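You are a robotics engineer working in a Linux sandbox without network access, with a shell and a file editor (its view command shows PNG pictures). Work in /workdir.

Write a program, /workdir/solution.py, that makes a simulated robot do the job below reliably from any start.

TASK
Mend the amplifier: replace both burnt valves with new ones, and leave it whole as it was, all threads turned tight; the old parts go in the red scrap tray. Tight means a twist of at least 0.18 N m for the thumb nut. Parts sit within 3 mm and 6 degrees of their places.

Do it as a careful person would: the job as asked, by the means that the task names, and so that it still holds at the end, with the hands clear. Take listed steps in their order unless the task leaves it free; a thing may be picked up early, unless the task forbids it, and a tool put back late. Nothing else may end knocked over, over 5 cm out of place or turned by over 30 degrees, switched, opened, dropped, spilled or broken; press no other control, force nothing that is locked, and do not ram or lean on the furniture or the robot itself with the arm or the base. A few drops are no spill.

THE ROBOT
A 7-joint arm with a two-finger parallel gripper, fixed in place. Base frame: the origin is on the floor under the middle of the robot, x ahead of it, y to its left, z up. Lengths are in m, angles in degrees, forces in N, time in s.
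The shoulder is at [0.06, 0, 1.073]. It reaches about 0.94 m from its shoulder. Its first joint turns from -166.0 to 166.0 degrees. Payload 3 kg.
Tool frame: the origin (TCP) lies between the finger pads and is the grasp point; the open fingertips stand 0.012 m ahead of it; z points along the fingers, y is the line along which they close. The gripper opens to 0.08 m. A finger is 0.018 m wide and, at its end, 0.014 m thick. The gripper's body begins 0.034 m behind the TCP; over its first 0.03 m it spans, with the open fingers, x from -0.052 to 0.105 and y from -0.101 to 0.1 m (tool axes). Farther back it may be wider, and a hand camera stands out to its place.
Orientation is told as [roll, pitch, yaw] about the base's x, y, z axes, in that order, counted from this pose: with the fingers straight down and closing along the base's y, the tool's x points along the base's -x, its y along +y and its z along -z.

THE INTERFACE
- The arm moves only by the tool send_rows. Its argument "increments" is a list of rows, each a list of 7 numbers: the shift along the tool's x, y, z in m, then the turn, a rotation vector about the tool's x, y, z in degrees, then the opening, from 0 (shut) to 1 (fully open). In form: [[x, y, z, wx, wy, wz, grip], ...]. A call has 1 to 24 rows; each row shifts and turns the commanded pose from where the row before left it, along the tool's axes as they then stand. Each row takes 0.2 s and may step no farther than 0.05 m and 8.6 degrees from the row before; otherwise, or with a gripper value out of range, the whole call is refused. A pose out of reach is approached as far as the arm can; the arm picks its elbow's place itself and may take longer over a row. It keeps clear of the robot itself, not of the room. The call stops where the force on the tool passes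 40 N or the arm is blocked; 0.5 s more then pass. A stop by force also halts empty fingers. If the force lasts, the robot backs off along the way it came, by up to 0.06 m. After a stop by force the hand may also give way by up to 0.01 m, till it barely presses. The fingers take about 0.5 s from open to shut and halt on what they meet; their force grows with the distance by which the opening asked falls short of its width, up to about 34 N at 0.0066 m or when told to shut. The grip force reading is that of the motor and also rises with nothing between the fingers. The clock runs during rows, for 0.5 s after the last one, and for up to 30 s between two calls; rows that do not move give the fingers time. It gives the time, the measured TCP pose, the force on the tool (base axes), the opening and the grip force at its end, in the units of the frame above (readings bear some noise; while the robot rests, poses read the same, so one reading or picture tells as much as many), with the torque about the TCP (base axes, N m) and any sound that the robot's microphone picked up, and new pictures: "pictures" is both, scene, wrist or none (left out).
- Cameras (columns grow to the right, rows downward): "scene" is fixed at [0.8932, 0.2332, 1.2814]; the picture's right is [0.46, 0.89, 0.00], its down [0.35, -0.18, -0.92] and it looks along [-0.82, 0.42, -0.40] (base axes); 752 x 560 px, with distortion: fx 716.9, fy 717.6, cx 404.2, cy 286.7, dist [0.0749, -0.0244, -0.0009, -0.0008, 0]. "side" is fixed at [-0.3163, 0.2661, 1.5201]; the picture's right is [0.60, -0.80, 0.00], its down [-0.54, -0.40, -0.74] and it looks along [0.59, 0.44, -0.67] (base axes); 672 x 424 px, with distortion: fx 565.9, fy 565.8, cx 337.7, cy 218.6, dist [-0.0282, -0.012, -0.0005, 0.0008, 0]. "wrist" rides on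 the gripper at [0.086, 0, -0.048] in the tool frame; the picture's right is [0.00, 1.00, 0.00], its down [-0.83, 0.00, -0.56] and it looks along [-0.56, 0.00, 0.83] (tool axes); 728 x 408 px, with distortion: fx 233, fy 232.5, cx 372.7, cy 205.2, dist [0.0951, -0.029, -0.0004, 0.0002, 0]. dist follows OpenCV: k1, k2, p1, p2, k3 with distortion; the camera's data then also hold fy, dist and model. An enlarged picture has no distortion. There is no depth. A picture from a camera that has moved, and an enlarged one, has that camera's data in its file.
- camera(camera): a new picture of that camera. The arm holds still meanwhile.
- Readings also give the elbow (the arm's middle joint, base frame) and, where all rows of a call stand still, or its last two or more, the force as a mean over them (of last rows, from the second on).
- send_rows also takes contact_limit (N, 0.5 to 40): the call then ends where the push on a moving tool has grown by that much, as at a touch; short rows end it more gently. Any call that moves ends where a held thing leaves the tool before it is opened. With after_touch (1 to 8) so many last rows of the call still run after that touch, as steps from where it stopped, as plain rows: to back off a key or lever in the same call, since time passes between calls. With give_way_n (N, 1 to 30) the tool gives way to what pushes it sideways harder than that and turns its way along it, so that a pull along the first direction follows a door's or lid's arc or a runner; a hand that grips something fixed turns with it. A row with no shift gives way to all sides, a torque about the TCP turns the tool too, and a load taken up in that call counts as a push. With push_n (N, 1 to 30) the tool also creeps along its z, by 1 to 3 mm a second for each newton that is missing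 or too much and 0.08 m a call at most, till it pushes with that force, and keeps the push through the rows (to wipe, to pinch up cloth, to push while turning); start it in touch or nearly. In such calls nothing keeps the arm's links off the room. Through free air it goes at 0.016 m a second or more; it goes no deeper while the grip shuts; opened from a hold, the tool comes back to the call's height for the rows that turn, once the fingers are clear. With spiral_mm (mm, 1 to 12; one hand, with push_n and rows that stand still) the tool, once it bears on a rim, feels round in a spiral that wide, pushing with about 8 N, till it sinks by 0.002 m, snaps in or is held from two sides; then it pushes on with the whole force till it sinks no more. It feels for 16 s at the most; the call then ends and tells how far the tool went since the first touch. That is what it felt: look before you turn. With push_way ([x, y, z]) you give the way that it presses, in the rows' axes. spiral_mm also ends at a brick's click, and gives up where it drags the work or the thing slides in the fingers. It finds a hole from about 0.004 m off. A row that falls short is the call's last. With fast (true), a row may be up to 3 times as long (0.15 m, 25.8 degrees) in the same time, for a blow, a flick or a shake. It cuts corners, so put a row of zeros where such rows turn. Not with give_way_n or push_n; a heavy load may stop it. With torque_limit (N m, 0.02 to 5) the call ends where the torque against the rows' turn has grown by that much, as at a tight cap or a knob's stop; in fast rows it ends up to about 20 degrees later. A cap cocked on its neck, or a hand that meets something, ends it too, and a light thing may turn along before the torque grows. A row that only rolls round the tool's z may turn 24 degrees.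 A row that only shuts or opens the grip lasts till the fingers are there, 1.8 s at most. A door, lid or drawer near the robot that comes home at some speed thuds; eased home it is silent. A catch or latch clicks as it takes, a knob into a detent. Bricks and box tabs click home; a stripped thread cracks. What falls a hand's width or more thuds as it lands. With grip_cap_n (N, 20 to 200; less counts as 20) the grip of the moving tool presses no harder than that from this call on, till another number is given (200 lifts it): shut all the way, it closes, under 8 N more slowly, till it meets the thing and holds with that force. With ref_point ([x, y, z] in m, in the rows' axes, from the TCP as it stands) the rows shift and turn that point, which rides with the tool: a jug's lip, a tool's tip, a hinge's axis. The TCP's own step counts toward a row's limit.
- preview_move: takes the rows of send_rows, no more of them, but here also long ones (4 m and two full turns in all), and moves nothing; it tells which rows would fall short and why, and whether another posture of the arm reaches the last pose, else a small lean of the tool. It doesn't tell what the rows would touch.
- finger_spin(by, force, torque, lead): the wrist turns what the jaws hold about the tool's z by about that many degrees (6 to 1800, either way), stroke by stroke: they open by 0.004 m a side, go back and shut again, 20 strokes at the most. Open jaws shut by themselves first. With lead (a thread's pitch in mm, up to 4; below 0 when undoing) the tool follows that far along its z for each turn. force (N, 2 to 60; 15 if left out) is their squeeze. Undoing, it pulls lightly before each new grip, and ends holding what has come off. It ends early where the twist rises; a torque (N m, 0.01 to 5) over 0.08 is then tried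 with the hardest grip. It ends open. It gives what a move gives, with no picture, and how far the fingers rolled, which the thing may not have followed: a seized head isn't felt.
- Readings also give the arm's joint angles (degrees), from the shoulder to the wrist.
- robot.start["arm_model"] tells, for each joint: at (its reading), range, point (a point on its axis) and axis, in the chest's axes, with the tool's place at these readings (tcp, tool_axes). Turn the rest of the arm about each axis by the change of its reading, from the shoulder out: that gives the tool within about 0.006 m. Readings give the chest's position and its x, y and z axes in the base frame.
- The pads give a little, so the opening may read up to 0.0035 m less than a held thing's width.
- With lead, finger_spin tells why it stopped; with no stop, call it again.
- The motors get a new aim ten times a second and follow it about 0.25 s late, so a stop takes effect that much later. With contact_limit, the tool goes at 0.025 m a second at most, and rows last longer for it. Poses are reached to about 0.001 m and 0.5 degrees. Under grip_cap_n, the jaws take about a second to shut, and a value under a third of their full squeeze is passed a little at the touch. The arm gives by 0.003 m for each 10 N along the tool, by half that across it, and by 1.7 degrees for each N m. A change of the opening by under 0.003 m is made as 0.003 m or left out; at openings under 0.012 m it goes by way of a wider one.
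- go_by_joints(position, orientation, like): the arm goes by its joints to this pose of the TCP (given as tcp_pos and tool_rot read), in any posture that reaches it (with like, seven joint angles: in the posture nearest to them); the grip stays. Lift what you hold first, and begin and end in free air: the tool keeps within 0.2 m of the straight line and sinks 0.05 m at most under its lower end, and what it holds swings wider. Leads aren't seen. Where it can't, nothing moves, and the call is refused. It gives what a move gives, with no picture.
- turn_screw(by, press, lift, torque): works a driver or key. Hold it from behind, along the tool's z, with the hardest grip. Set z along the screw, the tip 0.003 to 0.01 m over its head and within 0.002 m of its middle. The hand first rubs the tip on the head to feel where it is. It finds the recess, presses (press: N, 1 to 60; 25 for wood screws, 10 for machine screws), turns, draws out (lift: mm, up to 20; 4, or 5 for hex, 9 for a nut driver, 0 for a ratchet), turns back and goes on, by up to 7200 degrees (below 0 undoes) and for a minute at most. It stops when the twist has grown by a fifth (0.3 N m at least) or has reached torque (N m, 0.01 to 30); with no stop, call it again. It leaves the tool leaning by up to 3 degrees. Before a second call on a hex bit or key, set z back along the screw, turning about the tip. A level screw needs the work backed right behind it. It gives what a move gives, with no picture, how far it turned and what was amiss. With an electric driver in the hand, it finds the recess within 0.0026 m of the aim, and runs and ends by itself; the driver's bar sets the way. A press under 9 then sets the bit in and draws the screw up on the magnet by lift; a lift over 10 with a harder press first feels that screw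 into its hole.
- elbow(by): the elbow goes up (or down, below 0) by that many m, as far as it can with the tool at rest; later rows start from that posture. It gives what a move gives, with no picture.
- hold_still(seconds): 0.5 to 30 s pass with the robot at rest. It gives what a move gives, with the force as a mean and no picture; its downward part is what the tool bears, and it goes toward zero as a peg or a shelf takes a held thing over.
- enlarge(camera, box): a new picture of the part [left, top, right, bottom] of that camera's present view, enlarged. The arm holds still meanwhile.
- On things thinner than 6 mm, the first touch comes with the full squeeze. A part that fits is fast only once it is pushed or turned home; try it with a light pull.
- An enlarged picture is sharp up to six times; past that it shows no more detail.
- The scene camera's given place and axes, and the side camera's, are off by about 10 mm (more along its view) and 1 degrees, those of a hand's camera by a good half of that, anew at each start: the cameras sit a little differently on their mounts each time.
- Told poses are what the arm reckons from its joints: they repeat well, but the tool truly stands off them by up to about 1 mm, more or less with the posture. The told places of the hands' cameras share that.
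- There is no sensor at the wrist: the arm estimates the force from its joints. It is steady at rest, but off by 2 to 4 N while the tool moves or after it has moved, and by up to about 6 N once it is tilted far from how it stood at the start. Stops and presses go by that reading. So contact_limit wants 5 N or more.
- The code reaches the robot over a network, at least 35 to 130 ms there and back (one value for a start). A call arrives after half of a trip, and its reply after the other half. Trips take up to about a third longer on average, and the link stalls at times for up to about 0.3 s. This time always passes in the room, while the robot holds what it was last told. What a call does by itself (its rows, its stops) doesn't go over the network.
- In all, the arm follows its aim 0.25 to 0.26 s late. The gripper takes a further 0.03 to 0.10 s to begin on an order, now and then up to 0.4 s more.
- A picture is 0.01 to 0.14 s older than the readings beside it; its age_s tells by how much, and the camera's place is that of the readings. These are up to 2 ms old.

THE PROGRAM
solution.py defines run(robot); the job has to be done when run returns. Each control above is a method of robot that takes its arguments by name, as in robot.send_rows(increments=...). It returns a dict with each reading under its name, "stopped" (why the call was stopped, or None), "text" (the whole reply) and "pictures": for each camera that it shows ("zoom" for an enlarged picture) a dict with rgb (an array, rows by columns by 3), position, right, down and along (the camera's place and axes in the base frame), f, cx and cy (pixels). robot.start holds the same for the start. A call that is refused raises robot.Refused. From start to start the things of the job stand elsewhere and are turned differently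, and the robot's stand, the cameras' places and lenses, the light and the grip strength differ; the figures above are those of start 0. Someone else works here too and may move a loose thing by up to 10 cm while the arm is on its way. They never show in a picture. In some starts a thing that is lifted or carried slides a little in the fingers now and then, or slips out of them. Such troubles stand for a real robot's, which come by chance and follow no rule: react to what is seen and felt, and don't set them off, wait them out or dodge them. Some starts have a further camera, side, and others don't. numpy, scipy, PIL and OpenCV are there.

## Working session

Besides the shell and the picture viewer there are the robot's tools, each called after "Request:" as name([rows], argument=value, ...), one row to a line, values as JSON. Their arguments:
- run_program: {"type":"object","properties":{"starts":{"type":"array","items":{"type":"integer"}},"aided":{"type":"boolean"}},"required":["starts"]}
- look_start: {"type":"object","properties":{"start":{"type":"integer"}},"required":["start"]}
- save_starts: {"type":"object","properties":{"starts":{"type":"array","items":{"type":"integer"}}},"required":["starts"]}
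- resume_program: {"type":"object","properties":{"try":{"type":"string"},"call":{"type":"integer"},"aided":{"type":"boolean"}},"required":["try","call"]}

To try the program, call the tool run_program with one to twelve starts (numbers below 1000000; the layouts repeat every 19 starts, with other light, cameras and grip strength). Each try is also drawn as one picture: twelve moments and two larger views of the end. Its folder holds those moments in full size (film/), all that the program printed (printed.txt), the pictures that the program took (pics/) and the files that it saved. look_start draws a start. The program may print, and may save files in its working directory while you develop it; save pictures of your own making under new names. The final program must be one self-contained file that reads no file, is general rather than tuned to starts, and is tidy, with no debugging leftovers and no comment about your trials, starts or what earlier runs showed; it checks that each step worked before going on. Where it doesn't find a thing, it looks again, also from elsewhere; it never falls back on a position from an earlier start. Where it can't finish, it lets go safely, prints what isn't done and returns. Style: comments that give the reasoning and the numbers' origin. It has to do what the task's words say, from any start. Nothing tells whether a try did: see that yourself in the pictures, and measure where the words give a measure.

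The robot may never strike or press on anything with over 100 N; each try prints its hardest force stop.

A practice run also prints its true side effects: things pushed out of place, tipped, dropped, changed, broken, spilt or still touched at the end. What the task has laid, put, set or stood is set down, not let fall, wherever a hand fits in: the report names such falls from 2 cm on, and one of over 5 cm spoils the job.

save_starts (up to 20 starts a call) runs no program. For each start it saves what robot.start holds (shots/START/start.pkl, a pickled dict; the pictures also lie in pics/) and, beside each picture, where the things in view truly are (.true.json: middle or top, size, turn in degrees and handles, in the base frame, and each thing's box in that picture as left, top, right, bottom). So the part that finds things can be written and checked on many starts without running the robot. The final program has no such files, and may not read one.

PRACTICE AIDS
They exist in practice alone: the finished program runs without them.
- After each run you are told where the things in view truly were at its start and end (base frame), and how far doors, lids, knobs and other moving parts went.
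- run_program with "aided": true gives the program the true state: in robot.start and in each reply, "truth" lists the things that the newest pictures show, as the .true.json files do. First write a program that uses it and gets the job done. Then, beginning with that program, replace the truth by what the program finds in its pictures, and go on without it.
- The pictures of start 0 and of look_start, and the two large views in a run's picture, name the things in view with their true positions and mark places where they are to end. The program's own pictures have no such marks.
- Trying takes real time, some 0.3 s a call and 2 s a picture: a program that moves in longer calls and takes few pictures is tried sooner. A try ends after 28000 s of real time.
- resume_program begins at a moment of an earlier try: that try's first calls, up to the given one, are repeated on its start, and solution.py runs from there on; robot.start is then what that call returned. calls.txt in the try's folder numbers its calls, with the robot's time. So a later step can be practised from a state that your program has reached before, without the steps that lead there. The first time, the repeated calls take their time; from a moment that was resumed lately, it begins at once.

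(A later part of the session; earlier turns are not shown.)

Request:
run_program(starts=[435,452,453,437,456,444,500,501,502,503,504,505])

```text
start 435: the program ran to its end; ended at 825 s after 271 calls; force stops 0; side effects: none; picture: runs/047_start435/film.png
truly, at the start (base frame, m): retainer bar middle [0.244, 0.513, 0.874], turned -45.0 degrees; power valve middle [0.547, 0.352, 0.756], turned -159.0 degrees; power valve middle [0.533, 0.286, 0.756], turned 107.0 degrees; thumb nut middle [0.244, 0.513, 0.885], turned -45.0 degrees; burnt valve middle [0.217, 0.54, 0.829], turned -45.0 degrees; burnt valve middle [0.271, 0.486, 0.829], turned -45.0 degrees; red scrap tray top [0.362, 0.249, 0.744], turned 148.0 degrees; amplifier chassis middle [0.269, 0.537, 0.815], turned -45.0 degrees; leaflet middle [0.498, 0.582, 0.882], turned -45.0 degrees
truly, at the end (base frame, m): retainer bar middle [0.244, 0.512, 0.874], turned -45.0 degrees; power valve middle [0.217, 0.539, 0.829], turned -45.0 degrees; power valve middle [0.271, 0.486, 0.829], turned -45.0 degrees; thumb nut middle [0.244, 0.512, 0.885], turned -79.0 degrees; burnt valve middle [0.329, 0.245, 0.76], turned -125.0 degrees; burnt valve middle [0.402, 0.231, 0.76], turned 73.0 degrees; red scrap tray top [0.362, 0.249, 0.744], turned 148.0 degrees; scrap tray middle [0.362, 0.249, 0.756], turned -32.0 degrees; valve holder middle [0.47, 0.347, 0.752], turned -46.0 degrees; switch washer middle [0.453, 0.093, 0.756], turned -45.0 degrees; small pickup ring middle [0.521, 0.097, 0.757], turned 45.0 degrees; switch nut middle [0.489, 0.057, 0.758], turned -45.0 degrees; large pickup ring middle [0.569, 0.145, 0.757], turned 45.0 degrees; parts board middle [0.578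, 0.153, 0.749], turned -45.0 degrees; bridge pickup middle [0.619, 0.194, 0.761], turned 45.0 degrees; switch tip middle [0.52, 0.025, 0.756], turned -45.0 degrees
The amplifier is mended.

start 452: the program ran to its end; ended at 928 s after 311 calls; force stops 0; side effects: none; picture: runs/047_start452/film.png
truly, at the start (base frame, m): retainer bar middle [0.173, 0.725, 0.874], turned -45.0 degrees; power valve middle [0.393, 0.609, 0.755], turned -140.0 degrees; power valve middle [0.438, 0.546, 0.756], turned 125.0 degrees; thumb nut middle [0.173, 0.725, 0.885], turned -45.0 degrees; burnt valve middle [0.146, 0.752, 0.829], turned -45.0 degrees; burnt valve middle [0.2, 0.698, 0.829], turned -45.0 degrees; red scrap tray top [0.278, 0.45, 0.744], turned 134.0 degrees
truly, at the end (base frame, m): retainer bar middle [0.174, 0.724, 0.874], turned -45.0 degrees; power valve middle [0.2, 0.698, 0.829], turned -44.0 degrees; power valve middle [0.146, 0.751, 0.829], turned -45.0 degrees; thumb nut middle [0.173, 0.725, 0.885], turned 37.0 degrees; burnt valve middle [0.246, 0.475, 0.76], turned -49.0 degrees; burnt valve middle [0.305, 0.416, 0.76], turned 1.0 degrees; red scrap tray top [0.278, 0.45, 0.744], turned 134.0 degrees; scrap tray middle [0.278, 0.45, 0.756], turned -46.0 degrees; valve holder middle [0.357, 0.573, 0.752], turned -43.0 degrees; switch washer middle [0.382, 0.305, 0.756], turned -45.0 degrees; small pickup ring middle [0.45, 0.309, 0.757], turned 45.0 degrees; switch nut middle [0.419, 0.269, 0.758], turned -45.0 degrees; large pickup ring middle [0.499, 0.357, 0.757], turned 45.0 degrees; parts board middle [0.507, 0.366, 0.749], turned -45.0 degrees; bridge pickup middle [0.548, 0.407, 0.761], turned 45.0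 degrees; switch tip middle [0.45, 0.238, 0.756], turned -45.0 degrees
The amplifier is mended.

start 453: the program ran to its end; ended at 832 s after 278 calls; force stops 0; side effects: none; picture: runs/047_start453/film.png
truly, at the start (base frame, m): retainer bar middle [0.456, 0.513, 0.874], turned -45.0 degrees; power valve middle [0.676, 0.294, 0.755], turned -146.0 degrees; power valve middle [0.757, 0.295, 0.755], turned -4.0 degrees; thumb nut middle [0.456, 0.513, 0.885], turned -45.0 degrees; burnt valve middle [0.429, 0.54, 0.829], turned -45.0 degrees; burnt valve middle [0.483, 0.486, 0.829], turned -45.0 degrees; red scrap tray top [0.573, 0.239, 0.744], turned 126.0 degrees; scrap tray middle [0.573, 0.239, 0.756], turned -54.0 degrees
truly, at the end (base frame, m): retainer bar middle [0.456, 0.512, 0.874], turned -45.0 degrees; power valve middle [0.429, 0.539, 0.829], turned -45.0 degrees; power valve middle [0.483, 0.486, 0.829], turned -45.0 degrees; thumb nut middle [0.456, 0.512, 0.885], turned -80.0 degrees; burnt valve middle [0.599, 0.209, 0.76], turned -56.0 degrees; burnt valve middle [0.55, 0.273, 0.76], turned -7.0 degrees; red scrap tray top [0.573, 0.239, 0.744], turned 126.0 degrees; scrap tray middle [0.573, 0.239, 0.756], turned -54.0 degrees; switch washer middle [0.655, 0.112, 0.756], turned -46.0 degrees; small pickup ring middle [0.723, 0.114, 0.757], turned 44.0 degrees; valve holder middle [0.683, 0.373, 0.752], turned -46.0 degrees; switch nut middle [0.69, 0.075, 0.758], turned -46.0 degrees; large pickup ring middle [0.772, 0.161, 0.757], turned 44.0 degrees; parts board middle [0.781, 0.17, 0.749], turned -46.0 degrees; switch tip middle [0.721, 0.043, 0.756], turned -46.0 degrees; bridge pickup middle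 [0.823, 0.21, 0.761], turned 44.0 degrees
The amplifier is mended.

start 437: the program ran to its end; ended at 1108 s after 362 calls; force stops 0; side effects: none; picture: runs/047_start437/film.png
truly, at the start (base frame, m): retainer bar middle [0.06, 0.685, 0.874], turned 0.0 degrees; power valve middle [0.316, 0.687, 0.755], turned 76.0 degrees; power valve middle [0.37, 0.802, 0.755], turned 82.0 degrees; thumb nut middle [0.06, 0.685, 0.885], turned 0.0 degrees; burnt valve middle [0.022, 0.685, 0.829], turned 0.0 degrees; burnt valve middle [0.098, 0.685, 0.829], turned 0.0 degrees; red scrap tray top [0.327, 0.574, 0.744], turned 173.0 degrees; amplifier chassis middle [0.06, 0.72, 0.815], turned 0.0 degrees
truly, at the end (base frame, m): retainer bar middle [0.061, 0.684, 0.874], turned 0.0 degrees; power valve middle [0.098, 0.685, 0.829], turned -1.0 degrees; power valve middle [0.022, 0.685, 0.829], turned 1.0 degrees; thumb nut middle [0.06, 0.685, 0.885], turned -39.0 degrees; burnt valve middle [0.366, 0.571, 0.76], turned -10.0 degrees; burnt valve middle [0.29, 0.576, 0.76], turned 40.0 degrees; red scrap tray top [0.327, 0.574, 0.744], turned 173.0 degrees; scrap tray middle [0.327, 0.574, 0.756], turned -7.0 degrees; valve holder middle [0.347, 0.724, 0.752], turned -1.0 degrees; switch washer middle [0.504, 0.536, 0.756], turned 0.0 degrees; small pickup ring middle [0.55, 0.587, 0.757], turned 90.0 degrees; switch nut middle [0.556, 0.536, 0.758], turned 0.0 degrees; large pickup ring middle [0.55, 0.655, 0.757], turned 90.0 degrees; parts board middle [0.55, 0.667, 0.749], turned 0.0 degrees; amplifier chassis middle [0.06, 0.72, 0.815], turned 0.0 degrees; bridge pickup middle [0.55, 0.725, 0.761], turned 90.0 degrees
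nut: holder met something on its way down
new 1: the jaws did not shut to its width
The amplifier is mended.

start 456: the program ran to its end; ended at 638 s after 223 calls; force stops 0; side effects: none; picture: runs/047_start456/film.png
truly, at the start (base frame, m): retainer bar middle [0.06, 0.685, 0.874], turned 0.0 degrees; power valve middle [0.316, 0.687, 0.755], turned 76.0 degrees; power valve middle [0.37, 0.802, 0.755], turned 82.0 degrees; thumb nut middle [0.06, 0.685, 0.885], turned 0.0 degrees; burnt valve middle [0.022, 0.685, 0.829], turned 0.0 degrees; burnt valve middle [0.098, 0.685, 0.829], turned 0.0 degrees; red scrap tray top [0.327, 0.574, 0.744], turned 173.0 degrees; switch washer middle [0.504, 0.536, 0.756], turned 0.0 degrees; switch nut middle [0.556, 0.536, 0.758], turned 0.0 degrees; scrap tray middle [0.327, 0.574, 0.756], turned -7.0 degrees
truly, at the end (base frame, m): retainer bar middle [-0.044, 0.511, 0.744], turned 0.0 degrees; power valve middle [0.098, 0.685, 0.829], turned 1.0 degrees; power valve middle [0.37, 0.802, 0.755], turned 82.0 degrees; thumb nut middle [0.015, 0.57, 0.747], turned 8.0 degrees; burnt valve middle [0.368, 0.579, 0.76], turned -9.0 degrees; burnt valve middle [0.286, 0.581, 0.76], turned 40.0 degrees; red scrap tray top [0.327, 0.574, 0.744], turned 173.0 degrees; valve holder middle [0.33, 0.705, 0.752], turned 0.0 degrees; scrap tray middle [0.327, 0.574, 0.756], turned -7.0 degrees; bridge pickup middle [0.55, 0.725, 0.761], turned 90.0 degrees; large pickup ring middle [0.55, 0.655, 0.757], turned 90.0 degrees; parts board middle [0.55, 0.667, 0.749], turned 0.0 degrees; neck pickup middle [0.55, 0.789, 0.761], turned 90.0 degrees; leaflet middle [0.169, 0.917, 0.882], turned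 1.0 degrees; switch washer middle [0.504, 0.536, 0.756], turned 0.0 degrees; amplifier chassis middle [0.06, 0.72, 0.815], turned 0.0 degrees
nut: holder met something on its way down
Giving up: nut was not found.
Not done: new 1 is not plugged in; the bar is not on; the nut is not back on tight; the holder is not back in its place

start 444: the program ran to its end; ended at 736 s after 220 calls; force stops 0; side effects: none; picture: runs/047_start444/film.png
truly, at the start (base frame, m): retainer bar middle [0.315, 0.513, 0.874], turned -45.0 degrees; power valve middle [0.588, 0.299, 0.755], turned -63.0 degrees; power valve middle [0.555, 0.354, 0.793], turned -71.0 degrees; thumb nut middle [0.315, 0.513, 0.885], turned -45.0 degrees; burnt valve middle [0.288, 0.54, 0.829], turned -45.0 degrees; burnt valve middle [0.342, 0.486, 0.829], turned -45.0 degrees; red scrap tray top [0.44, 0.238, 0.744], turned 141.0 degrees
truly, at the end (base frame, m): retainer bar middle [0.315, 0.513, 0.874], turned -45.0 degrees; power valve middle [0.341, 0.486, 0.829], turned -45.0 degrees; power valve middle [0.288, 0.539, 0.829], turned -45.0 degrees; thumb nut middle [0.315, 0.512, 0.885], turned -75.0 degrees; burnt valve middle [0.426, 0.25, 0.76], turned -133.0 degrees; burnt valve middle [0.486, 0.22, 0.759], turned -27.0 degrees; red scrap tray top [0.44, 0.238, 0.744], turned 141.0 degrees; scrap tray middle [0.44, 0.238, 0.756], turned -39.0 degrees; switch washer middle [0.523, 0.093, 0.756], turned -45.0 degrees; valve holder middle [0.543, 0.386, 0.752], turned -71.0 degrees; small pickup ring middle [0.592, 0.097, 0.757], turned 45.0 degrees; switch nut middle [0.56, 0.057, 0.758], turned -45.0 degrees; large pickup ring middle [0.64, 0.145,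 0.757], turned 45.0 degrees; parts board middle [0.648, 0.153, 0.749], turned -45.0 degrees; bridge pickup middle [0.689, 0.194, 0.761], turned 45.0 degrees; switch tip middle [0.591, 0.025, 0.756], turned -45.0 degrees
The amplifier is mended.

start 500: the program ran to its end; ended at 907 s after 273 calls; force stops 0; side effects: none; picture: runs/047_start500/film.png
truly, at the start (base frame, m): retainer bar middle [0.244, 0.583, 0.874], turned -45.0 degrees; power valve middle [0.444, 0.376, 0.755], turned -141.0 degrees; power valve middle [0.6, 0.408, 0.755], turned 115.0 degrees; thumb nut middle [0.244, 0.583, 0.885], turned -45.0 degrees; burnt valve middle [0.217, 0.61, 0.829], turned -45.0 degrees; burnt valve middle [0.271, 0.556, 0.829], turned -45.0 degrees; red scrap tray top [0.372, 0.292, 0.744], turned 137.0 degrees; switch washer middle [0.453, 0.164, 0.756], turned -45.0 degrees; switch nut middle [0.489, 0.127, 0.758], turned -45.0 degrees; small pickup ring middle [0.521, 0.168, 0.757], turned 45.0 degrees; scrap tray middle [0.372, 0.292, 0.756], turned -43.0 degrees; switch tip middle [0.52, 0.096, 0.756], turned -45.0 degrees; large pickup ring middle [0.569, 0.216, 0.757], turned 45.0 degrees; parts board middle [0.578, 0.224, 0.749], turned -45.0 degrees; bridge pickup middle [0.619, 0.265, 0.761], turned 45.0 degrees; valve holder middle [0.475, 0.426, 0.752], turned -45.0 degrees
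truly, at the end (base frame, m): retainer bar middle [0.244, 0.584, 0.874], turned -45.0 degrees; power valve middle [0.271, 0.556, 0.829], turned -45.0 degrees; power valve middle [0.217, 0.61, 0.829], turned -45.0 degrees; thumb nut middle [0.244, 0.583, 0.885], turned -141.0 degrees; burnt valve middle [0.343, 0.292, 0.76], turned -135.0 degrees; burnt valve middle [0.408, 0.268, 0.76], turned 85.0 degrees; red scrap tray top [0.372, 0.292, 0.744], turned 137.0 degrees; scrap tray middle [0.372, 0.292, 0.756], turned -43.0 degrees; switch washer middle [0.453, 0.164, 0.756], turned -45.0 degrees; small pickup ring middle [0.521, 0.168, 0.757], turned 45.0 degrees; valve holder middle [0.475, 0.426, 0.752], turned -45.0 degrees; switch nut middle [0.489, 0.127, 0.758], turned -45.0 degrees; large pickup ring middle [0.569, 0.216, 0.757], turned 45.0 degrees; parts board middle [0.578, 0.224, 0.749], turned -45.0 degrees; switch tip middle [0.52, 0.096, 0.756], turned -45.0 degrees; bridge pickup middle [0.619, 0.265, 0.761], turned 45.0 degrees
The amplifier is mended.

start 501: the program ran to its end; ended at 719 s after 217 calls; force stops 0; side effects: none; picture: runs/047_start501/film.png
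truly, at the start (base frame, m): retainer bar middle [0.315, 0.513, 0.874], turned -45.0 degrees; power valve middle [0.588, 0.299, 0.755], turned -63.0 degrees; power valve middle [0.555, 0.354, 0.793], turned -71.0 degrees; thumb nut middle [0.315, 0.513, 0.885], turned -45.0 degrees; burnt valve middle [0.288, 0.54, 0.829], turned -45.0 degrees; burnt valve middle [0.342, 0.486, 0.829], turned -45.0 degrees; red scrap tray top [0.44, 0.238, 0.744], turned 141.0 degrees; scrap tray middle [0.44, 0.238, 0.756], turned -39.0 degrees; switch washer middle [0.523, 0.093, 0.756], turned -45.0 degrees; valve holder middle [0.544, 0.386, 0.752], turned -71.0 degrees; small pickup ring middle [0.592, 0.097, 0.757], turned 45.0 degrees; switch nut middle [0.56, 0.057, 0.758], turned -45.0 degrees; amplifier chassis middle [0.339, 0.537, 0.815], turned -45.0 degrees; large pickup ring middle [0.64, 0.145, 0.757], turned 45.0 degrees
truly, at the end (base frame, m): retainer bar middle [0.315, 0.512, 0.874], turned -45.0 degrees; power valve middle [0.342, 0.486, 0.829], turned -45.0 degrees; power valve middle [0.288, 0.539, 0.829], turned -45.0 degrees; thumb nut middle [0.315, 0.513, 0.885], turned -100.0 degrees; burnt valve middle [0.413, 0.235, 0.76], turned -131.0 degrees; burnt valve middle [0.472, 0.213, 0.76], turned 130.0 degrees; red scrap tray top [0.44, 0.238, 0.744], turned 141.0 degrees; scrap tray middle [0.44, 0.238, 0.756], turned -39.0 degrees; switch washer middle [0.523, 0.093, 0.756], turned -45.0 degrees; valve holder middle [0.544, 0.386, 0.752], turned -71.0 degrees; small pickup ring middle [0.592, 0.097, 0.757], turned 45.0 degrees; switch nut middle [0.56, 0.057, 0.758], turned -45.0 degrees; large pickup ring middle [0.64, 0.145, 0.757], turned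 45.0 degrees; parts board middle [0.648, 0.153, 0.749], turned -45.0 degrees; bridge pickup middle [0.689, 0.194, 0.761], turned 45.0 degrees; switch tip middle [0.591, 0.025, 0.756], turned -45.0 degrees
The amplifier is mended.

start 502: the program ran to its end; ended at 890 s after 276 calls; force stops 0; side effects: none; picture: runs/047_start502/film.png
truly, at the start (base frame, m): retainer bar middle [0.492, 0.548, 0.874], turned -45.0 degrees; power valve middle [0.735, 0.332, 0.755], turned 45.0 degrees; power valve middle [0.807, 0.353, 0.755], turned -171.0 degrees; thumb nut middle [0.491, 0.548, 0.885], turned -45.0 degrees; burnt valve middle [0.465, 0.575, 0.829], turned -45.0 degrees; burnt valve middle [0.518, 0.521, 0.829], turned -45.0 degrees; red scrap tray top [0.614, 0.275, 0.744], turned 129.0 degrees
truly, at the end (base frame, m): retainer bar middle [0.491, 0.547, 0.874], turned -45.0 degrees; power valve middle [0.464, 0.574, 0.829], turned -46.0 degrees; power valve middle [0.518, 0.521, 0.829], turned -45.0 degrees; thumb nut middle [0.491, 0.548, 0.885], turned -79.0 degrees; burnt valve middle [0.633, 0.238, 0.76], turned -53.0 degrees; burnt valve middle [0.588, 0.299, 0.76], turned -4.0 degrees; red scrap tray top [0.614, 0.275, 0.744], turned 129.0 degrees; scrap tray middle [0.614, 0.275, 0.756], turned -51.0 degrees; switch washer middle [0.689, 0.154, 0.756], turned -47.0 degrees; small pickup ring middle [0.758, 0.156, 0.757], turned 43.0 degrees; switch nut middle [0.725, 0.117, 0.758], turned -47.0 degrees; valve holder middle [0.72, 0.415, 0.752], turned -47.0 degrees; large pickup ring middle [0.807, 0.203, 0.757], turned 43.0 degrees; parts board middle [0.816, 0.211, 0.749], turned -47.0 degrees; switch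 tip middle [0.755, 0.085, 0.756], turned -47.0 degrees; bridge pickup middle [0.858, 0.251, 0.761], turned 43.0 degrees
The amplifier is mended.

start 503: the program ran to its end; ended at 880 s after 282 calls; force stops 0; side effects: none; picture: runs/047_start503/film.png
truly, at the start (base frame, m): retainer bar middle [0.103, 0.654, 0.874], turned -45.0 degrees; power valve middle [0.427, 0.496, 0.755], turned -153.0 degrees; power valve middle [0.321, 0.445, 0.755], turned -118.0 degrees; thumb nut middle [0.103, 0.654, 0.885], turned -45.0 degrees; burnt valve middle [0.076, 0.681, 0.829], turned -45.0 degrees; burnt valve middle [0.129, 0.627, 0.829], turned -45.0 degrees; red scrap tray top [0.227, 0.369, 0.744], turned 140.0 degrees; scrap tray middle [0.227, 0.369, 0.756], turned -40.0 degrees; amplifier chassis middle [0.127, 0.679, 0.815], turned -45.0 degrees; valve holder middle [0.355, 0.502, 0.752], turned -47.0 degrees; leaflet middle [0.309, 0.76, 0.882], turned -46.0 degrees
truly, at the end (base frame, m): retainer bar middle [0.103, 0.654, 0.874], turned -45.0 degrees; power valve middle [0.076, 0.681, 0.829], turned -45.0 degrees; power valve middle [0.129, 0.627, 0.829], turned -44.0 degrees; thumb nut middle [0.102, 0.654, 0.885], turned -76.0 degrees; burnt valve middle [0.199, 0.398, 0.76], turned -42.0 degrees; burnt valve middle [0.262, 0.344, 0.76], turned 51.0 degrees; red scrap tray top [0.227, 0.369, 0.744], turned 140.0 degrees; scrap tray middle [0.227, 0.369, 0.756], turned -40.0 degrees; switch washer middle [0.311, 0.235, 0.756], turned -45.0 degrees; valve holder middle [0.355, 0.502, 0.752], turned -47.0 degrees; small pickup ring middle [0.38, 0.238, 0.757], turned 45.0 degrees; switch nut middle [0.348, 0.198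, 0.758], turned -45.0 degrees; large pickup ring middle [0.428, 0.286, 0.757], turned 45.0 degrees; parts board middle [0.436, 0.295, 0.749], turned -45.0 degrees; switch tip middle [0.379, 0.167, 0.756], turned -45.0 degrees; bridge pickup middle [0.477, 0.336, 0.761], turned 45.0 degrees
The amplifier is mended.

start 504: the program ran to its end; ended at 848 s after 280 calls; force stops 0; side effects: none; picture: runs/047_start504/film.png
truly, at the start (base frame, m): retainer bar middle [0.685, 0.34, 0.874], turned -90.0 degrees; power valve middle [0.789, 0.104, 0.755], turned -10.0 degrees; power valve middle [0.73, 0.015, 0.755], turned -94.0 degrees; thumb nut middle [0.685, 0.34, 0.885], turned -90.0 degrees; burnt valve middle [0.685, 0.378, 0.829], turned -90.0 degrees; burnt valve middle [0.685, 0.302, 0.829], turned -90.0 degrees; red scrap tray top [0.581, 0.05, 0.744], turned 91.0 degrees; switch tip middle [0.536, -0.2, 0.756], turned -90.0 degrees; switch nut middle [0.536, -0.156, 0.758], turned -90.0 degrees; switch washer middle [0.536, -0.104, 0.756], turned -90.0 degrees; small pickup ring middle [0.587, -0.15, 0.757], turned 0.0 degrees; large pickup ring middle [0.655, -0.15, 0.757], turned 0.0 degrees; parts board middle [0.667, -0.15, 0.749], turned -90.0 degrees; bridge pickup middle [0.725, -0.15, 0.761], turned 0.0 degrees
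truly, at the end (base frame, m): retainer bar middle [0.685, 0.339, 0.874], turned -90.0 degrees; power valve middle [0.685, 0.302, 0.829], turned -91.0 degrees; power valve middle [0.685, 0.378, 0.829], turned -91.0 degrees; thumb nut middle [0.685, 0.34, 0.885], turned -145.0 degrees; burnt valve middle [0.556, 0.061, 0.759], turned 172.0 degrees; burnt valve middle [0.596, 0.022, 0.76], turned -162.0 degrees; red scrap tray top [0.581, 0.05, 0.744], turned 91.0 degrees; scrap tray middle [0.581, 0.05, 0.756], turned -89.0 degrees; valve holder middle [0.698, 0.108, 0.752], turned -92.0 degrees; switch washer middle [0.536, -0.104, 0.756], turned -90.0 degrees; small pickup ring middle [0.587, -0.15, 0.757], turned 0.0 degrees; switch nut middle [0.536, -0.156, 0.758], turned -90.0 degrees; large pickup ring middle [0.655, -0.15, 0.757], turned 0.0 degrees; parts board middle [0.667, -0.15, 0.749], turned -90.0 degrees; bridge pickup middle [0.725, -0.15, 0.761], turned 0.0 degrees; switch tip middle [0.536, -0.2, 0.756], turned -90.0 degrees
The amplifier is mended.

start 505: the program ran to its end; ended at 1379 s after 567 calls; force stops 0; side effects: none; picture: runs/047_start505/film.png
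truly, at the start (base frame, m): retainer bar middle [0.032, 0.725, 0.874], turned -45.0 degrees; power valve middle [0.376, 0.544, 0.755], turned -70.0 degrees; power valve middle [0.327, 0.47, 0.756], turned 14.0 degrees; thumb nut middle [0.032, 0.725, 0.885], turned -45.0 degrees; burnt valve middle [0.005, 0.752, 0.829], turned -45.0 degrees; burnt valve middle [0.059, 0.698, 0.829], turned -45.0 degrees; red scrap tray top [0.147, 0.46, 0.744], turned 145.0 degrees; large pickup ring middle [0.357, 0.357, 0.757], turned 45.0 degrees; small pickup ring middle [0.309, 0.309, 0.757], turned 45.0 degrees; bridge pickup middle [0.407, 0.407, 0.761], turned 45.0 degrees; switch nut middle [0.277, 0.269, 0.758], turned -45.0 degrees; switch tip middle [0.308, 0.238, 0.756], turned -45.0 degrees; parts board middle [0.366, 0.366, 0.749], turned -45.0 degrees; switch washer middle [0.24, 0.305, 0.756], turned -45.0 degrees; neck pickup middle [0.452, 0.452, 0.761], turned 45.0 degrees
truly, at the end (base frame, m): retainer bar middle [0.032, 0.725, 0.874], turned -44.0 degrees; power valve middle [0.005, 0.751, 0.829], turned -44.0 degrees; power valve middle [0.059, 0.698, 0.829], turned -46.0 degrees; thumb nut middle [0.032, 0.725, 0.885], turned -121.0 degrees; burnt valve middle [0.114, 0.48, 0.76], turned -37.0 degrees; burnt valve middle [0.19, 0.44, 0.759], turned -25.0 degrees; red scrap tray top [0.147, 0.46, 0.744], turned 145.0 degrees; scrap tray middle [0.147, 0.46, 0.756], turned -35.0 degrees; valve holder middle [0.263, 0.567, 0.752], turned -45.0 degrees; switch washer middle [0.24, 0.305, 0.756], turned -45.0 degrees; small pickup ring middle [0.309, 0.309, 0.757], turned 45.0 degrees; switch nut middle [0.277, 0.269, 0.758], turned -45.0 degrees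; large pickup ring middle [0.357, 0.357, 0.757], turned 45.0 degrees; parts board middle [0.366, 0.366, 0.749], turned -45.0 degrees; bridge pickup middle [0.407, 0.407, 0.761], turned 45.0 degrees; switch tip middle [0.308, 0.238, 0.756], turned -45.0 degrees
new 1: it does not seem to be where it was
new 0: it slipped out of the fingers
The amplifier is mended.
```

```bash
cd /workdir/dev; W=170 ./lg 047_start456 160 225 | head -60; echo; W=170 ./lg 047_start437 160 260 | grep -v "^#" | head -40
```

```text
@163 slide [61,41,36,37,32,27,30,20,22,23,22]
@164 confirm amp 0.9468 [0.2309,-0.3129,0.1927] -0.0919
#165 send_r 23r contact=6.0 t510 [0.0981,0.6854,0.8464] [0,-10,135] F [0,-1,0] Tz 0.18 o 0.0275 34 q [71,39,16,101,-4,36,-49] stopped in row 21: TOUCH
@165 lower [-0.0368,0.2647,2.2977]
#172 send_r 1r t515 [0.0981,0.6852,0.845] [0,-10,135] F [-1,-13,23] Tz 0.11 o 0.0275 34 q [71,39,16,100,-4,35,-49]  heard: snap
@172 pushed 0.014 [0.0981,0.6852,0.845] [-1.1,-12.9,23.1] True
@175 PLAN holder 12.2844 [-11.0,0.0,24.0] [0.0,0.0,-1.0] 56.0 goal [-74.9998,-114.9984,8.0139]
@177 confirm holder 0.9647 [0.061,0.2156,-0.2385] 0.0784
@178 lower [-0.3112,-0.1323,0.4844]
#183 send_r 24r contact=6.0 t564 [-0.0262,0.5701,0.7797] [0,0,180] F [1,-2,0] Tz -0.01 o 0.0555 34 q [78,35,19,119,-24,29,-65] stopped in row 16: TOUCH
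@183 lower [-0.2577,-0.1323,15.5844]
#185 send_r 16r contact=6.0 t566 [-0.0261,0.5706,0.7798] [0,0,180] F [0,1,2] Tz -0.05 o 0.0555 34 q [77,36,20,119,-24,29,-65] stopped in row 5: TOUCH
@185 lower [-0.1577,0.3677,15.6844]
@185 MISHAP nut: holder met something on its way down
@190 examine nut 0.4353 [-45.3395,-115.9508,12.9096] 135.9288
@196 examine nut 0.2275 [-3.4755,3.572,145.3478] 0.0
@198 spot nut 0.0 [140.0,-160.0,8.0]
@198 spot nut 0.0 [160.0,-160.0,8.0]
@198 spot nut 0.0 [182.0,-160.0,12.0]
@202 spot nut 0.0 [-42.0,50.0,62.0]
@202 spot nut 0.0 [-48.0,-10.0,62.0]
@202 spot nut 0.0 [-24.0,40.0,62.0]
@204 spot nut 0.6281 [-1.0113,-214.9556,8.0]
@208 examine nut 0.5572 [9.4314,-231.3763,10.9303] -7.6761
@208 spot nut 0.6246 [22.9887,-214.9556,8.0]
@212 examine nut 0.4592 [23.3265,-238.7691,13.0009] 36.3192
@212 spot nut 0.1292 [-21.0113,-214.9556,8.0]
@214 spot nut 0.0 [140.0,-160.0,8.0]
@214 spot nut 0.0 [160.0,-160.0,8.0]
@214 spot nut 0.0 [182.0,-160.0,12.0]
@216 spot nut 0.0225 [80.0,-208.0,8.0]
@218 spot nut 0.0 [-150.0,-70.0,8.0]
@218 spot nut 0.0 [-130.0,-70.0,8.0]
@218 spot nut 0.0 [-108.0,-70.0,8.0]
@218 GIVEUP nut was not found Traceback (most recent call last):
@218   File "solution.py",line 2619,in run
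@218     job.mend()
@218     ~~~~~~~~^^
@218   File "solution.py",line 2588,in mend
@218     self.look_again()
@218     ~~~~~~~~~~~~~~~^^
@218   File "solution.py",line 2576,in look_again
@218     self.find_again(name,self.doubted[name])
@218     ~~~~~~~~~~~~~~~^^^^^^^^^^^^^^^^^^^^^^^^^^
@218   File "solution.py",line 1822,in find_again
@218     self.find(name,middle(name,last))
@218     ~~~~~~~~~^^^^^^^^^^^^^^^^^^^^^^^^^^
@218   File "solution.py",line 1812,in find
@218     raise GiveUp(f"{name} was not found")
@218 <run_path>.GiveUp: nut was not found
@218 
#220 send_r 24r contact=6.0 t635 [0.3189,0.7054,0.7652] [0,0,180] F [1,-1,0] Tz -0.01 o 0.0555 34 q [55,63,21,68,-24,52,-99] stopped in row 22: TOUCH
@220 lower [-0.2499,0.4035,1.0844]

@160 lower [-0.5836,0.7541,0.193]
@167 pushed 0.014 [0.0971,0.6858,0.8426] [0.1,-6.2,25.9] True
@170 PLAN holder 12.2599 [-11.0,0.0,24.0] [0.0,0.0,-1.0] 56.0 goal [-75.0005,-114.9994,8.0128]
@172 confirm holder 0.9638 [0.3408,-0.0229,0.1928] 0.014
@173 lower [0.2741,-0.4836,-0.8769]
@178 lower [-0.0255,0.0865,14.6788]
@180 lower [-0.0255,0.2865,14.3788]
@180 MISHAP nut: holder met something on its way down
@185 examine nut 0.8025 [-45.4746,-115.3635,7.9548] -0.0201
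@188 lower [-0.2782,0.0656,-0.6212]
@194 examine holder 0.977 [268.8291,19.7068,7.985] -0.0251
@194 PLAN holder 12.6455 [-11.0,0.0,24.0] [0.0,0.0,-1.0] 56.0 goal [224.9995,35.0006,8.0138]
@196 confirm holder 0.9681 [0.2014,0.2425,-0.0426] 0.0942
@197 lower [0.1896,-0.2571,0.3484]
@201 lower [0.4362,0.3905,0.5809]
@207 examine holder 0.9669 [225.1889,35.1148,8.2356] 90.0756
@207 PLAN new 1 14.0961 [-6.0,8.9066,36.6625] [1.0,-0.0,0.0] 74.1202 goal [75.4327,-145.2498,15.6762]
@209 confirm new 1 0.8342 [0.0188,1.0774,0.0109] -0.0239
@210 lower [-0.607,1.3574,0.5391]
@211 MISHAP new 1: the jaws did not shut to its width
@221 examine new 1 0.2682 [319.7477,105.2764,15.3878] 7.5823
@223 spot new 1 0.6077 [292.4419,88.655,16.0]
@229 examine new 1 0.3652 [284.8757,92.0462,15.6433] -149.2549
@229 spot new 1 0.5515 [290.12,89.7429,16.0]
@235 examine new 1 0.7455 [294.9214,89.7792,15.4782] 52.8459
@235 PLAN new 1 5.6562 [-1.8794,0.0,31.316] [0.9397,0.0,0.342] 28.6 goal [75.0066,-130.0175,15.6762]
@237 confirm new 1 0.6323 [0.6162,0.2617,-0.0788] -0.1407
@238 lower [-0.3301,0.8306,-0.1063]
@243 lower [-0.0366,0.7387,-0.2806]
@251 examine new 1 0.7842 [74.6026,-129.5621,15.4008] -90.8886
@251 PLAN new 1 5.2787 [-4.6985,0.0,41.7101] [0.9397,0.0,-0.342] 28.6 goal [225.1535,69.106,53.2422]
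@254 confirm new 1 0.6414 [-0.204,0.3855,-0.0157] 0.1694
@255 lower [1.1289,1.3929,0.0852]
@260 lower [1.1115,0.2274,-1.558]
```

```bash
cd /workdir/dev; W=170 ./lg 047_start505 110 470 | grep -v "^#" | cut -c1-130 | head -120
```

```text
@111 examine bar 0.9756 [-105.6294,-175.5865,7.708] 0.044
@111 PLAN old 0 4.0325 [0.0,0.0,44.0] [0.6428,0.0,-0.766] 28.6 goal [230.3065,-116.3569,32.2499]
@113 confirm old 0 0.4702 [0.6929,-0.1885,-0.0062] 0.0
@114 lower [0.2716,0.0919,-0.1924]
@119 slide [26,22,24,27,28,30,27,18,22,19,22]
@120 confirm tray 0.5807 [0.3546,1.5881,-0.2533] -1.156
@121 lower [-0.1187,0.2752,-1.5422]
@125 examine tray 0.6537 [268.9321,-105.8628,7.2049] 9.5681
@125 scrap 1.08 [0.64,0.24]
@125 PLAN old 1 4.4291 [0.0,0.0,44.0] [0.342,0.0,-0.9397] 28.6 goal [308.9388,-102.5542,31.8704]
@127 confirm old 1 0.3544 [-0.9823,0.5839,0.0482] -0.0
@128 lower [-0.1748,0.1255,-0.1924]
@132 slide [66,47,37,33,34,36,41,26,25,20,28]
@133 confirm tray 0.99 [-0.1271,-0.0251,0.0816] -0.0753
@134 lower [0.1274,0.7905,-0.5654]
@138 examine tray 0.7704 [268.8569,-106.15,6.992] 9.5519
@138 scrap 2.3557 [0.77,0.51]
@138 PLAN new 1 11.9274 [-7.5175,0.0,7.2638] [0.9397,0.0,0.342] 32.0 goal [105.0,-145.4997,15.6762]
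@140 confirm new 1 0.0638 [0.2078,0.1017,0.0013] -0.0255
@140 MISHAP new 1: it does not seem to be where it was
@147 examine new 1 0.1285 [10.0582,6.2995,69.6058] -172.2917
@151 examine new 1 0.1795 [43.0975,11.4386,89.0161] -90.0
@153 spot new 1 0.5396 [88.0891,47.0322,70.0]
@159 examine new 1 0.5067 [85.4278,68.4891,69.6949] -172.0368
@159 spot new 1 0.5104 [80.1874,60.8515,70.0]
@166 examine new 1 0.4048 [88.0091,73.5452,69.744] -1.5112
@166 spot new 1 0.4699 [94.4123,56.6829,70.0]
@172 examine new 1 0.4325 [101.9123,80.3907,73.5317] 36.7885
@177 examine new 1 0.1664 [-49.6198,-5.6294,88.9917] -90.0
@181 examine new 1 0.2092 [303.5903,49.5188,53.1548] 179.9605
@185 examine new 1 0.231 [235.2587,49.8107,53.1358] 179.9605
@187 spot new 1 0.5343 [122.7489,62.0814,70.0]
@193 examine new 1 0.2496 [106.2952,84.9665,73.5092] 172.2473
@193 spot new 1 0.3982 [372.9687,44.8411,16.0]
@193 spot new 1 0.3045 [390.5934,24.6323,16.0]
@195 spot new 1 0.0017 [-51.2822,-182.036,16.0]
@195 spot new 1 0.0015 [-49.0385,-150.4194,16.0]
@195 spot new 1 0.0007 [-51.5072,-169.7954,16.0]
@197 spot new 1 0.5266 [79.8766,60.0065,70.0]
@204 examine new 1 0.5469 [102.5383,70.6489,73.5032] 2.8203
@204 spot new 1 0.4455 [44.7489,78.0814,70.0]
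@210 examine new 1 0.545 [51.6788,84.488,73.5137] -179.9646
@210 spot new 1 0.439 [64.9843,80.1386,70.0]
@217 examine new 1 0.7219 [72.0428,100.6238,69.6735] 88.3635
@219 spot new 1 0.6639 [-49.5877,76.6829,70.0]
@226 examine new 1 0.6997 [-63.1797,75.5172,73.5076] -15.5835
@226 spot new 1 0.4578 [-69.9109,69.0322,70.0]
@232 examine new 1 0.3019 [-98.9059,86.5135,69.6631] -178.7262
@232 spot new 1 0.4012 [-50.0902,74.0061,70.0]
@238 examine new 1 0.6471 [-68.4883,64.7586,69.7234] -33.0757
@240 spot new 1 0.5557 [386.3945,31.6147,16.0]
@246 examine new 1 0.5849 [388.4938,28.4479,15.4176] 147.0412
@246 PLAN new 0 4.3121 [-2.0,0.0,40.0] [1.0,0.0,-0.0] 28.6 goal [75.0,-130.4997,15.6762]
@248 confirm new 0 0.5841 [-0.6397,-0.0092,-0.0783] -0.0202
@249 lower [-0.6651,0.085,-0.1365]
@253 lower [0.4121,0.4346,-0.5834]
@261 examine new 0 0.6937 [75.5304,-128.9768,15.1877] -90.4751
@261 PLAN new 0 8.2349 [-4.6985,0.0,56.7101] [0.9397,0.0,-0.342] 28.6 goal [309.0126,51.0708,53.1669]
@263 SHORT 0 [-0.0018,0.0024,0.0064] [121.0,28.9,-21.2,128.3,-25.9,15.7,58.2]
@266 confirm new 0 0.5411 [-0.5448,0.5166,-0.0332] 0.0365
@267 lower [0.212,-0.4357,-0.0393]
@272 lower [1.2002,-0.2578,0.2304]
@279 examine holder 0.9273 [274.86,51.1716,8.2235] 179.9338
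@283 examine new 0 0.6789 [309.8937,51.8508,53.1874] -165.0395
@285 mark 0.732 1.1101 79 120 [310.0719,51.9764,24.1608]
@285 PLAN new 0 2.5001 [0.0,0.0,44.0] [0.1228,0.1228,-0.9848] 28.6 goal [-38.0,0.0,89.0]
@287 confirm new 0 0.7304 [0.1674,0.1194,-0.0046] -0.0
@288 lower [-0.0851,-0.1085,-0.2485]
@291 MISHAP new 0: it slipped out of the fingers
@296 examine new 0 0.2692 [-49.7636,5.0954,89.0203] -90.0
@298 spot new 0 0.5955 [-104.5922,38.8483,70.0]
@305 examine new 0 0.6074 [-107.9253,48.9695,69.6968] -96.7994
@305 spot new 0 0.5876 [-70.8791,47.3263,70.0]
@312 examine new 0 0.254 [-70.0078,55.6456,69.6441] 163.0508
@312 spot new 0 0.505 [-92.6593,38.5666,70.0]
@318 examine new 0 0.8294 [-97.8726,48.342,69.7052] -89.2132
@323 examine new 0 0.1866 [43.0614,11.1686,89.0516] -90.0
@327 examine new 0 0.2004 [303.4722,50.5914,53.2057] 179.9338
@331 examine new 0 0.2179 [235.1267,49.8298,53.2421] 179.9338
@333 spot new 0 0.4888 [120.7489,64.0814,70.0]
@339 examine new 0 0.5312 [92.4134,70.4661,73.5354] 177.0801
@339 spot new 0 0.283 [145.0358,82.5594,70.0]
@339 spot new 0 0.1339 [464.4928,28.2046,16.0]
@341 spot new 0 0.6534 [-63.0157,44.1386,70.0]
@347 examine new 0 0.3482 [-59.2589,68.1294,69.6871] 95.1067
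@347 spot new 0 0.3388 [-47.2822,23.964,70.0]
@347 spot new 0 0.3159 [-79.7834,-4.0421,70.0]
@349 spot new 0 0.6128 [-71.6055,34.3853,70.0]
@355 examine new 0 0.7459 [-73.4479,41.222,69.497] -150.2626
@355 PLAN new 0 9.4419 [-3.0,8.9066,36.6625] [1.0,-0.0,0.0] 74.1202 goal [105.0,-145.4997,15.6762]
@358 confirm new 0 0.4594 [0.0913,0.3575,0.0034] 0.0755
@359 lower [-0.2399,1.0249,-0.5536]
@363 lower [-0.597,-0.4197,-1.1993]
@371 examine new 0 0.8222 [110.2736,-149.4125,15.3124] -81.1708
@371 PLAN new 0 9.0709 [-4.6985,0.0,56.7101] [0.9397,0.0,-0.342] 28.6 goal [308.861,51.1282,53.2228]
@374 confirm new 0 0.5192 [-0.2019,0.4511,0.0207] 0.0366
@375 lower [0.4444,-0.1312,0.5469]
@381 lower [0.6677,0.497,4.2747]
@383 lower [0.6677,-0.003,4.3747]
@389 examine holder 0.9257 [275.0622,51.142,8.3117] 179.9591
@393 examine new 0 0.6825 [308.3475,50.7354,53.2692] -165.0662
@395 mark 0.7168 -0.0036 0 120 [308.1712,50.9011,24.2542]
@397 mark 0.8223 0.0004 183 120 [308.2022,50.9813,24.2182]
@399 mark 0.7913 1.0077 315 120 [308.8172,51.4177,24.2781]
@399 PLAN new 0 2.9977 [0.0,0.0,44.0] [0.1228,0.1228,-0.9848] 28.6 goal [-38.0,0.0,89.0]
@402 confirm new 0 0.7165 [-0.4096,-0.0164,0.054] -0.0
@403 lower [0.1783,0.1291,0.2755]
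@408 slide [79,50,47,48,45,40,43,34,27,27,23]
@409 confirm amp 0.966 [0.4278,0.3156,0.1384] -0.0591
@410 lower [-0.0284,-0.0081,1.8076]
@418 pushed 0.016 [0.0051,0.7517,0.845] [0.8,-7.2,24.8] True
@421 PLAN holder 5.0594 [0.0,0.0,19.0] [0.0,0.0,-1.0] 56.0 goal [255.0,20.0005,8.0063]
@423 confirm holder 0.8754 [0.2406,0.5205,-0.0853] -0.047
@424 lower [-0.1669,-0.1309,0.4813]
@428 lower [-0.334,0.6942,1.2013]
@434 examine holder 0.9535 [254.0657,19.8917,7.9792] 164.8416
@434 PLAN new 1 10.9833 [-8.4383,9.3563,37.7722] [0.988,0.0419,-0.1487] 74.1202 goal [75.0,-130.4997,15.6762]
@436 confirm new 1 0.5294 [0.1719,0.1791,-0.0077] 0.1983
@437 lower [0.7306,0.2776,-0.4196]
@442 lower [-1.0295,0.0191,-0.7956]
```

```bash
cd /workdir/dev; wc -l p*.py; grep -n "SKINS" p*.py
```

```text
   103 p10_geom.py
    76 p15_shapes.py
   156 p20_arm.py
    41 p25_hand.py
   273 p30_vision.py
   395 p40_things.py
   278 p50_motion.py
   190 p60_plan.py
   392 p70_find.py
   174 p80_handle.py
   552 p85_job.py
  2630 total
p40_things.py:97:SKINS = dict(old=VALVE_SKIN, new=VALVE_SKIN, nut=NUT_SKIN,
p50_motion.py:73:        return np.vstack([points, place(self.in_hand, SKINS[kind(self.held)])]) if self.held else points
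p60_plan.py:115:    skin = SKINS[sort] @ R.T
p60_plan.py:187:            gaps = self.gaps(p, np.broadcast_to(R, (len(p), 3, 3)), SKINS[sort], solids)
p70_find.py:29:    return np.append(middle(name, pose)[:2], place(pose, SKINS[kind(name)])[:, 2].min())
p70_find.py:213:            views = [view.without([place(self.scene.poses["holder"], SKINS["holder"])], 0.0005) for view in views]
p70_find.py:248:        if kind(name) not in SKINS or any(same_seat(pose, seat) for seat in self.seats(name)):
p70_find.py:250:        return nearest(amp_solids(self.scene.poses["amp"])[2:], place(pose, SKINS[kind(name)])).min() < -0.005
p85_job.py:131:                hand = np.vstack([place(wanted.grasp.pose, hand), SKINS[kind(wanted.name)]])
p85_job.py:150:            room = nearest(solids, np.array([place(step, SKINS[kind(name)]) for step in way]) + 0.003 * UP).min(1)
p85_job.py:172:        top = place(pose, SKINS[kind(name)])
p85_job.py:415:        goals = [(pose, cost) for pose, cost in goals if nearest(solids, place(pose, SKINS["holder"])).min() > 0.003]
```

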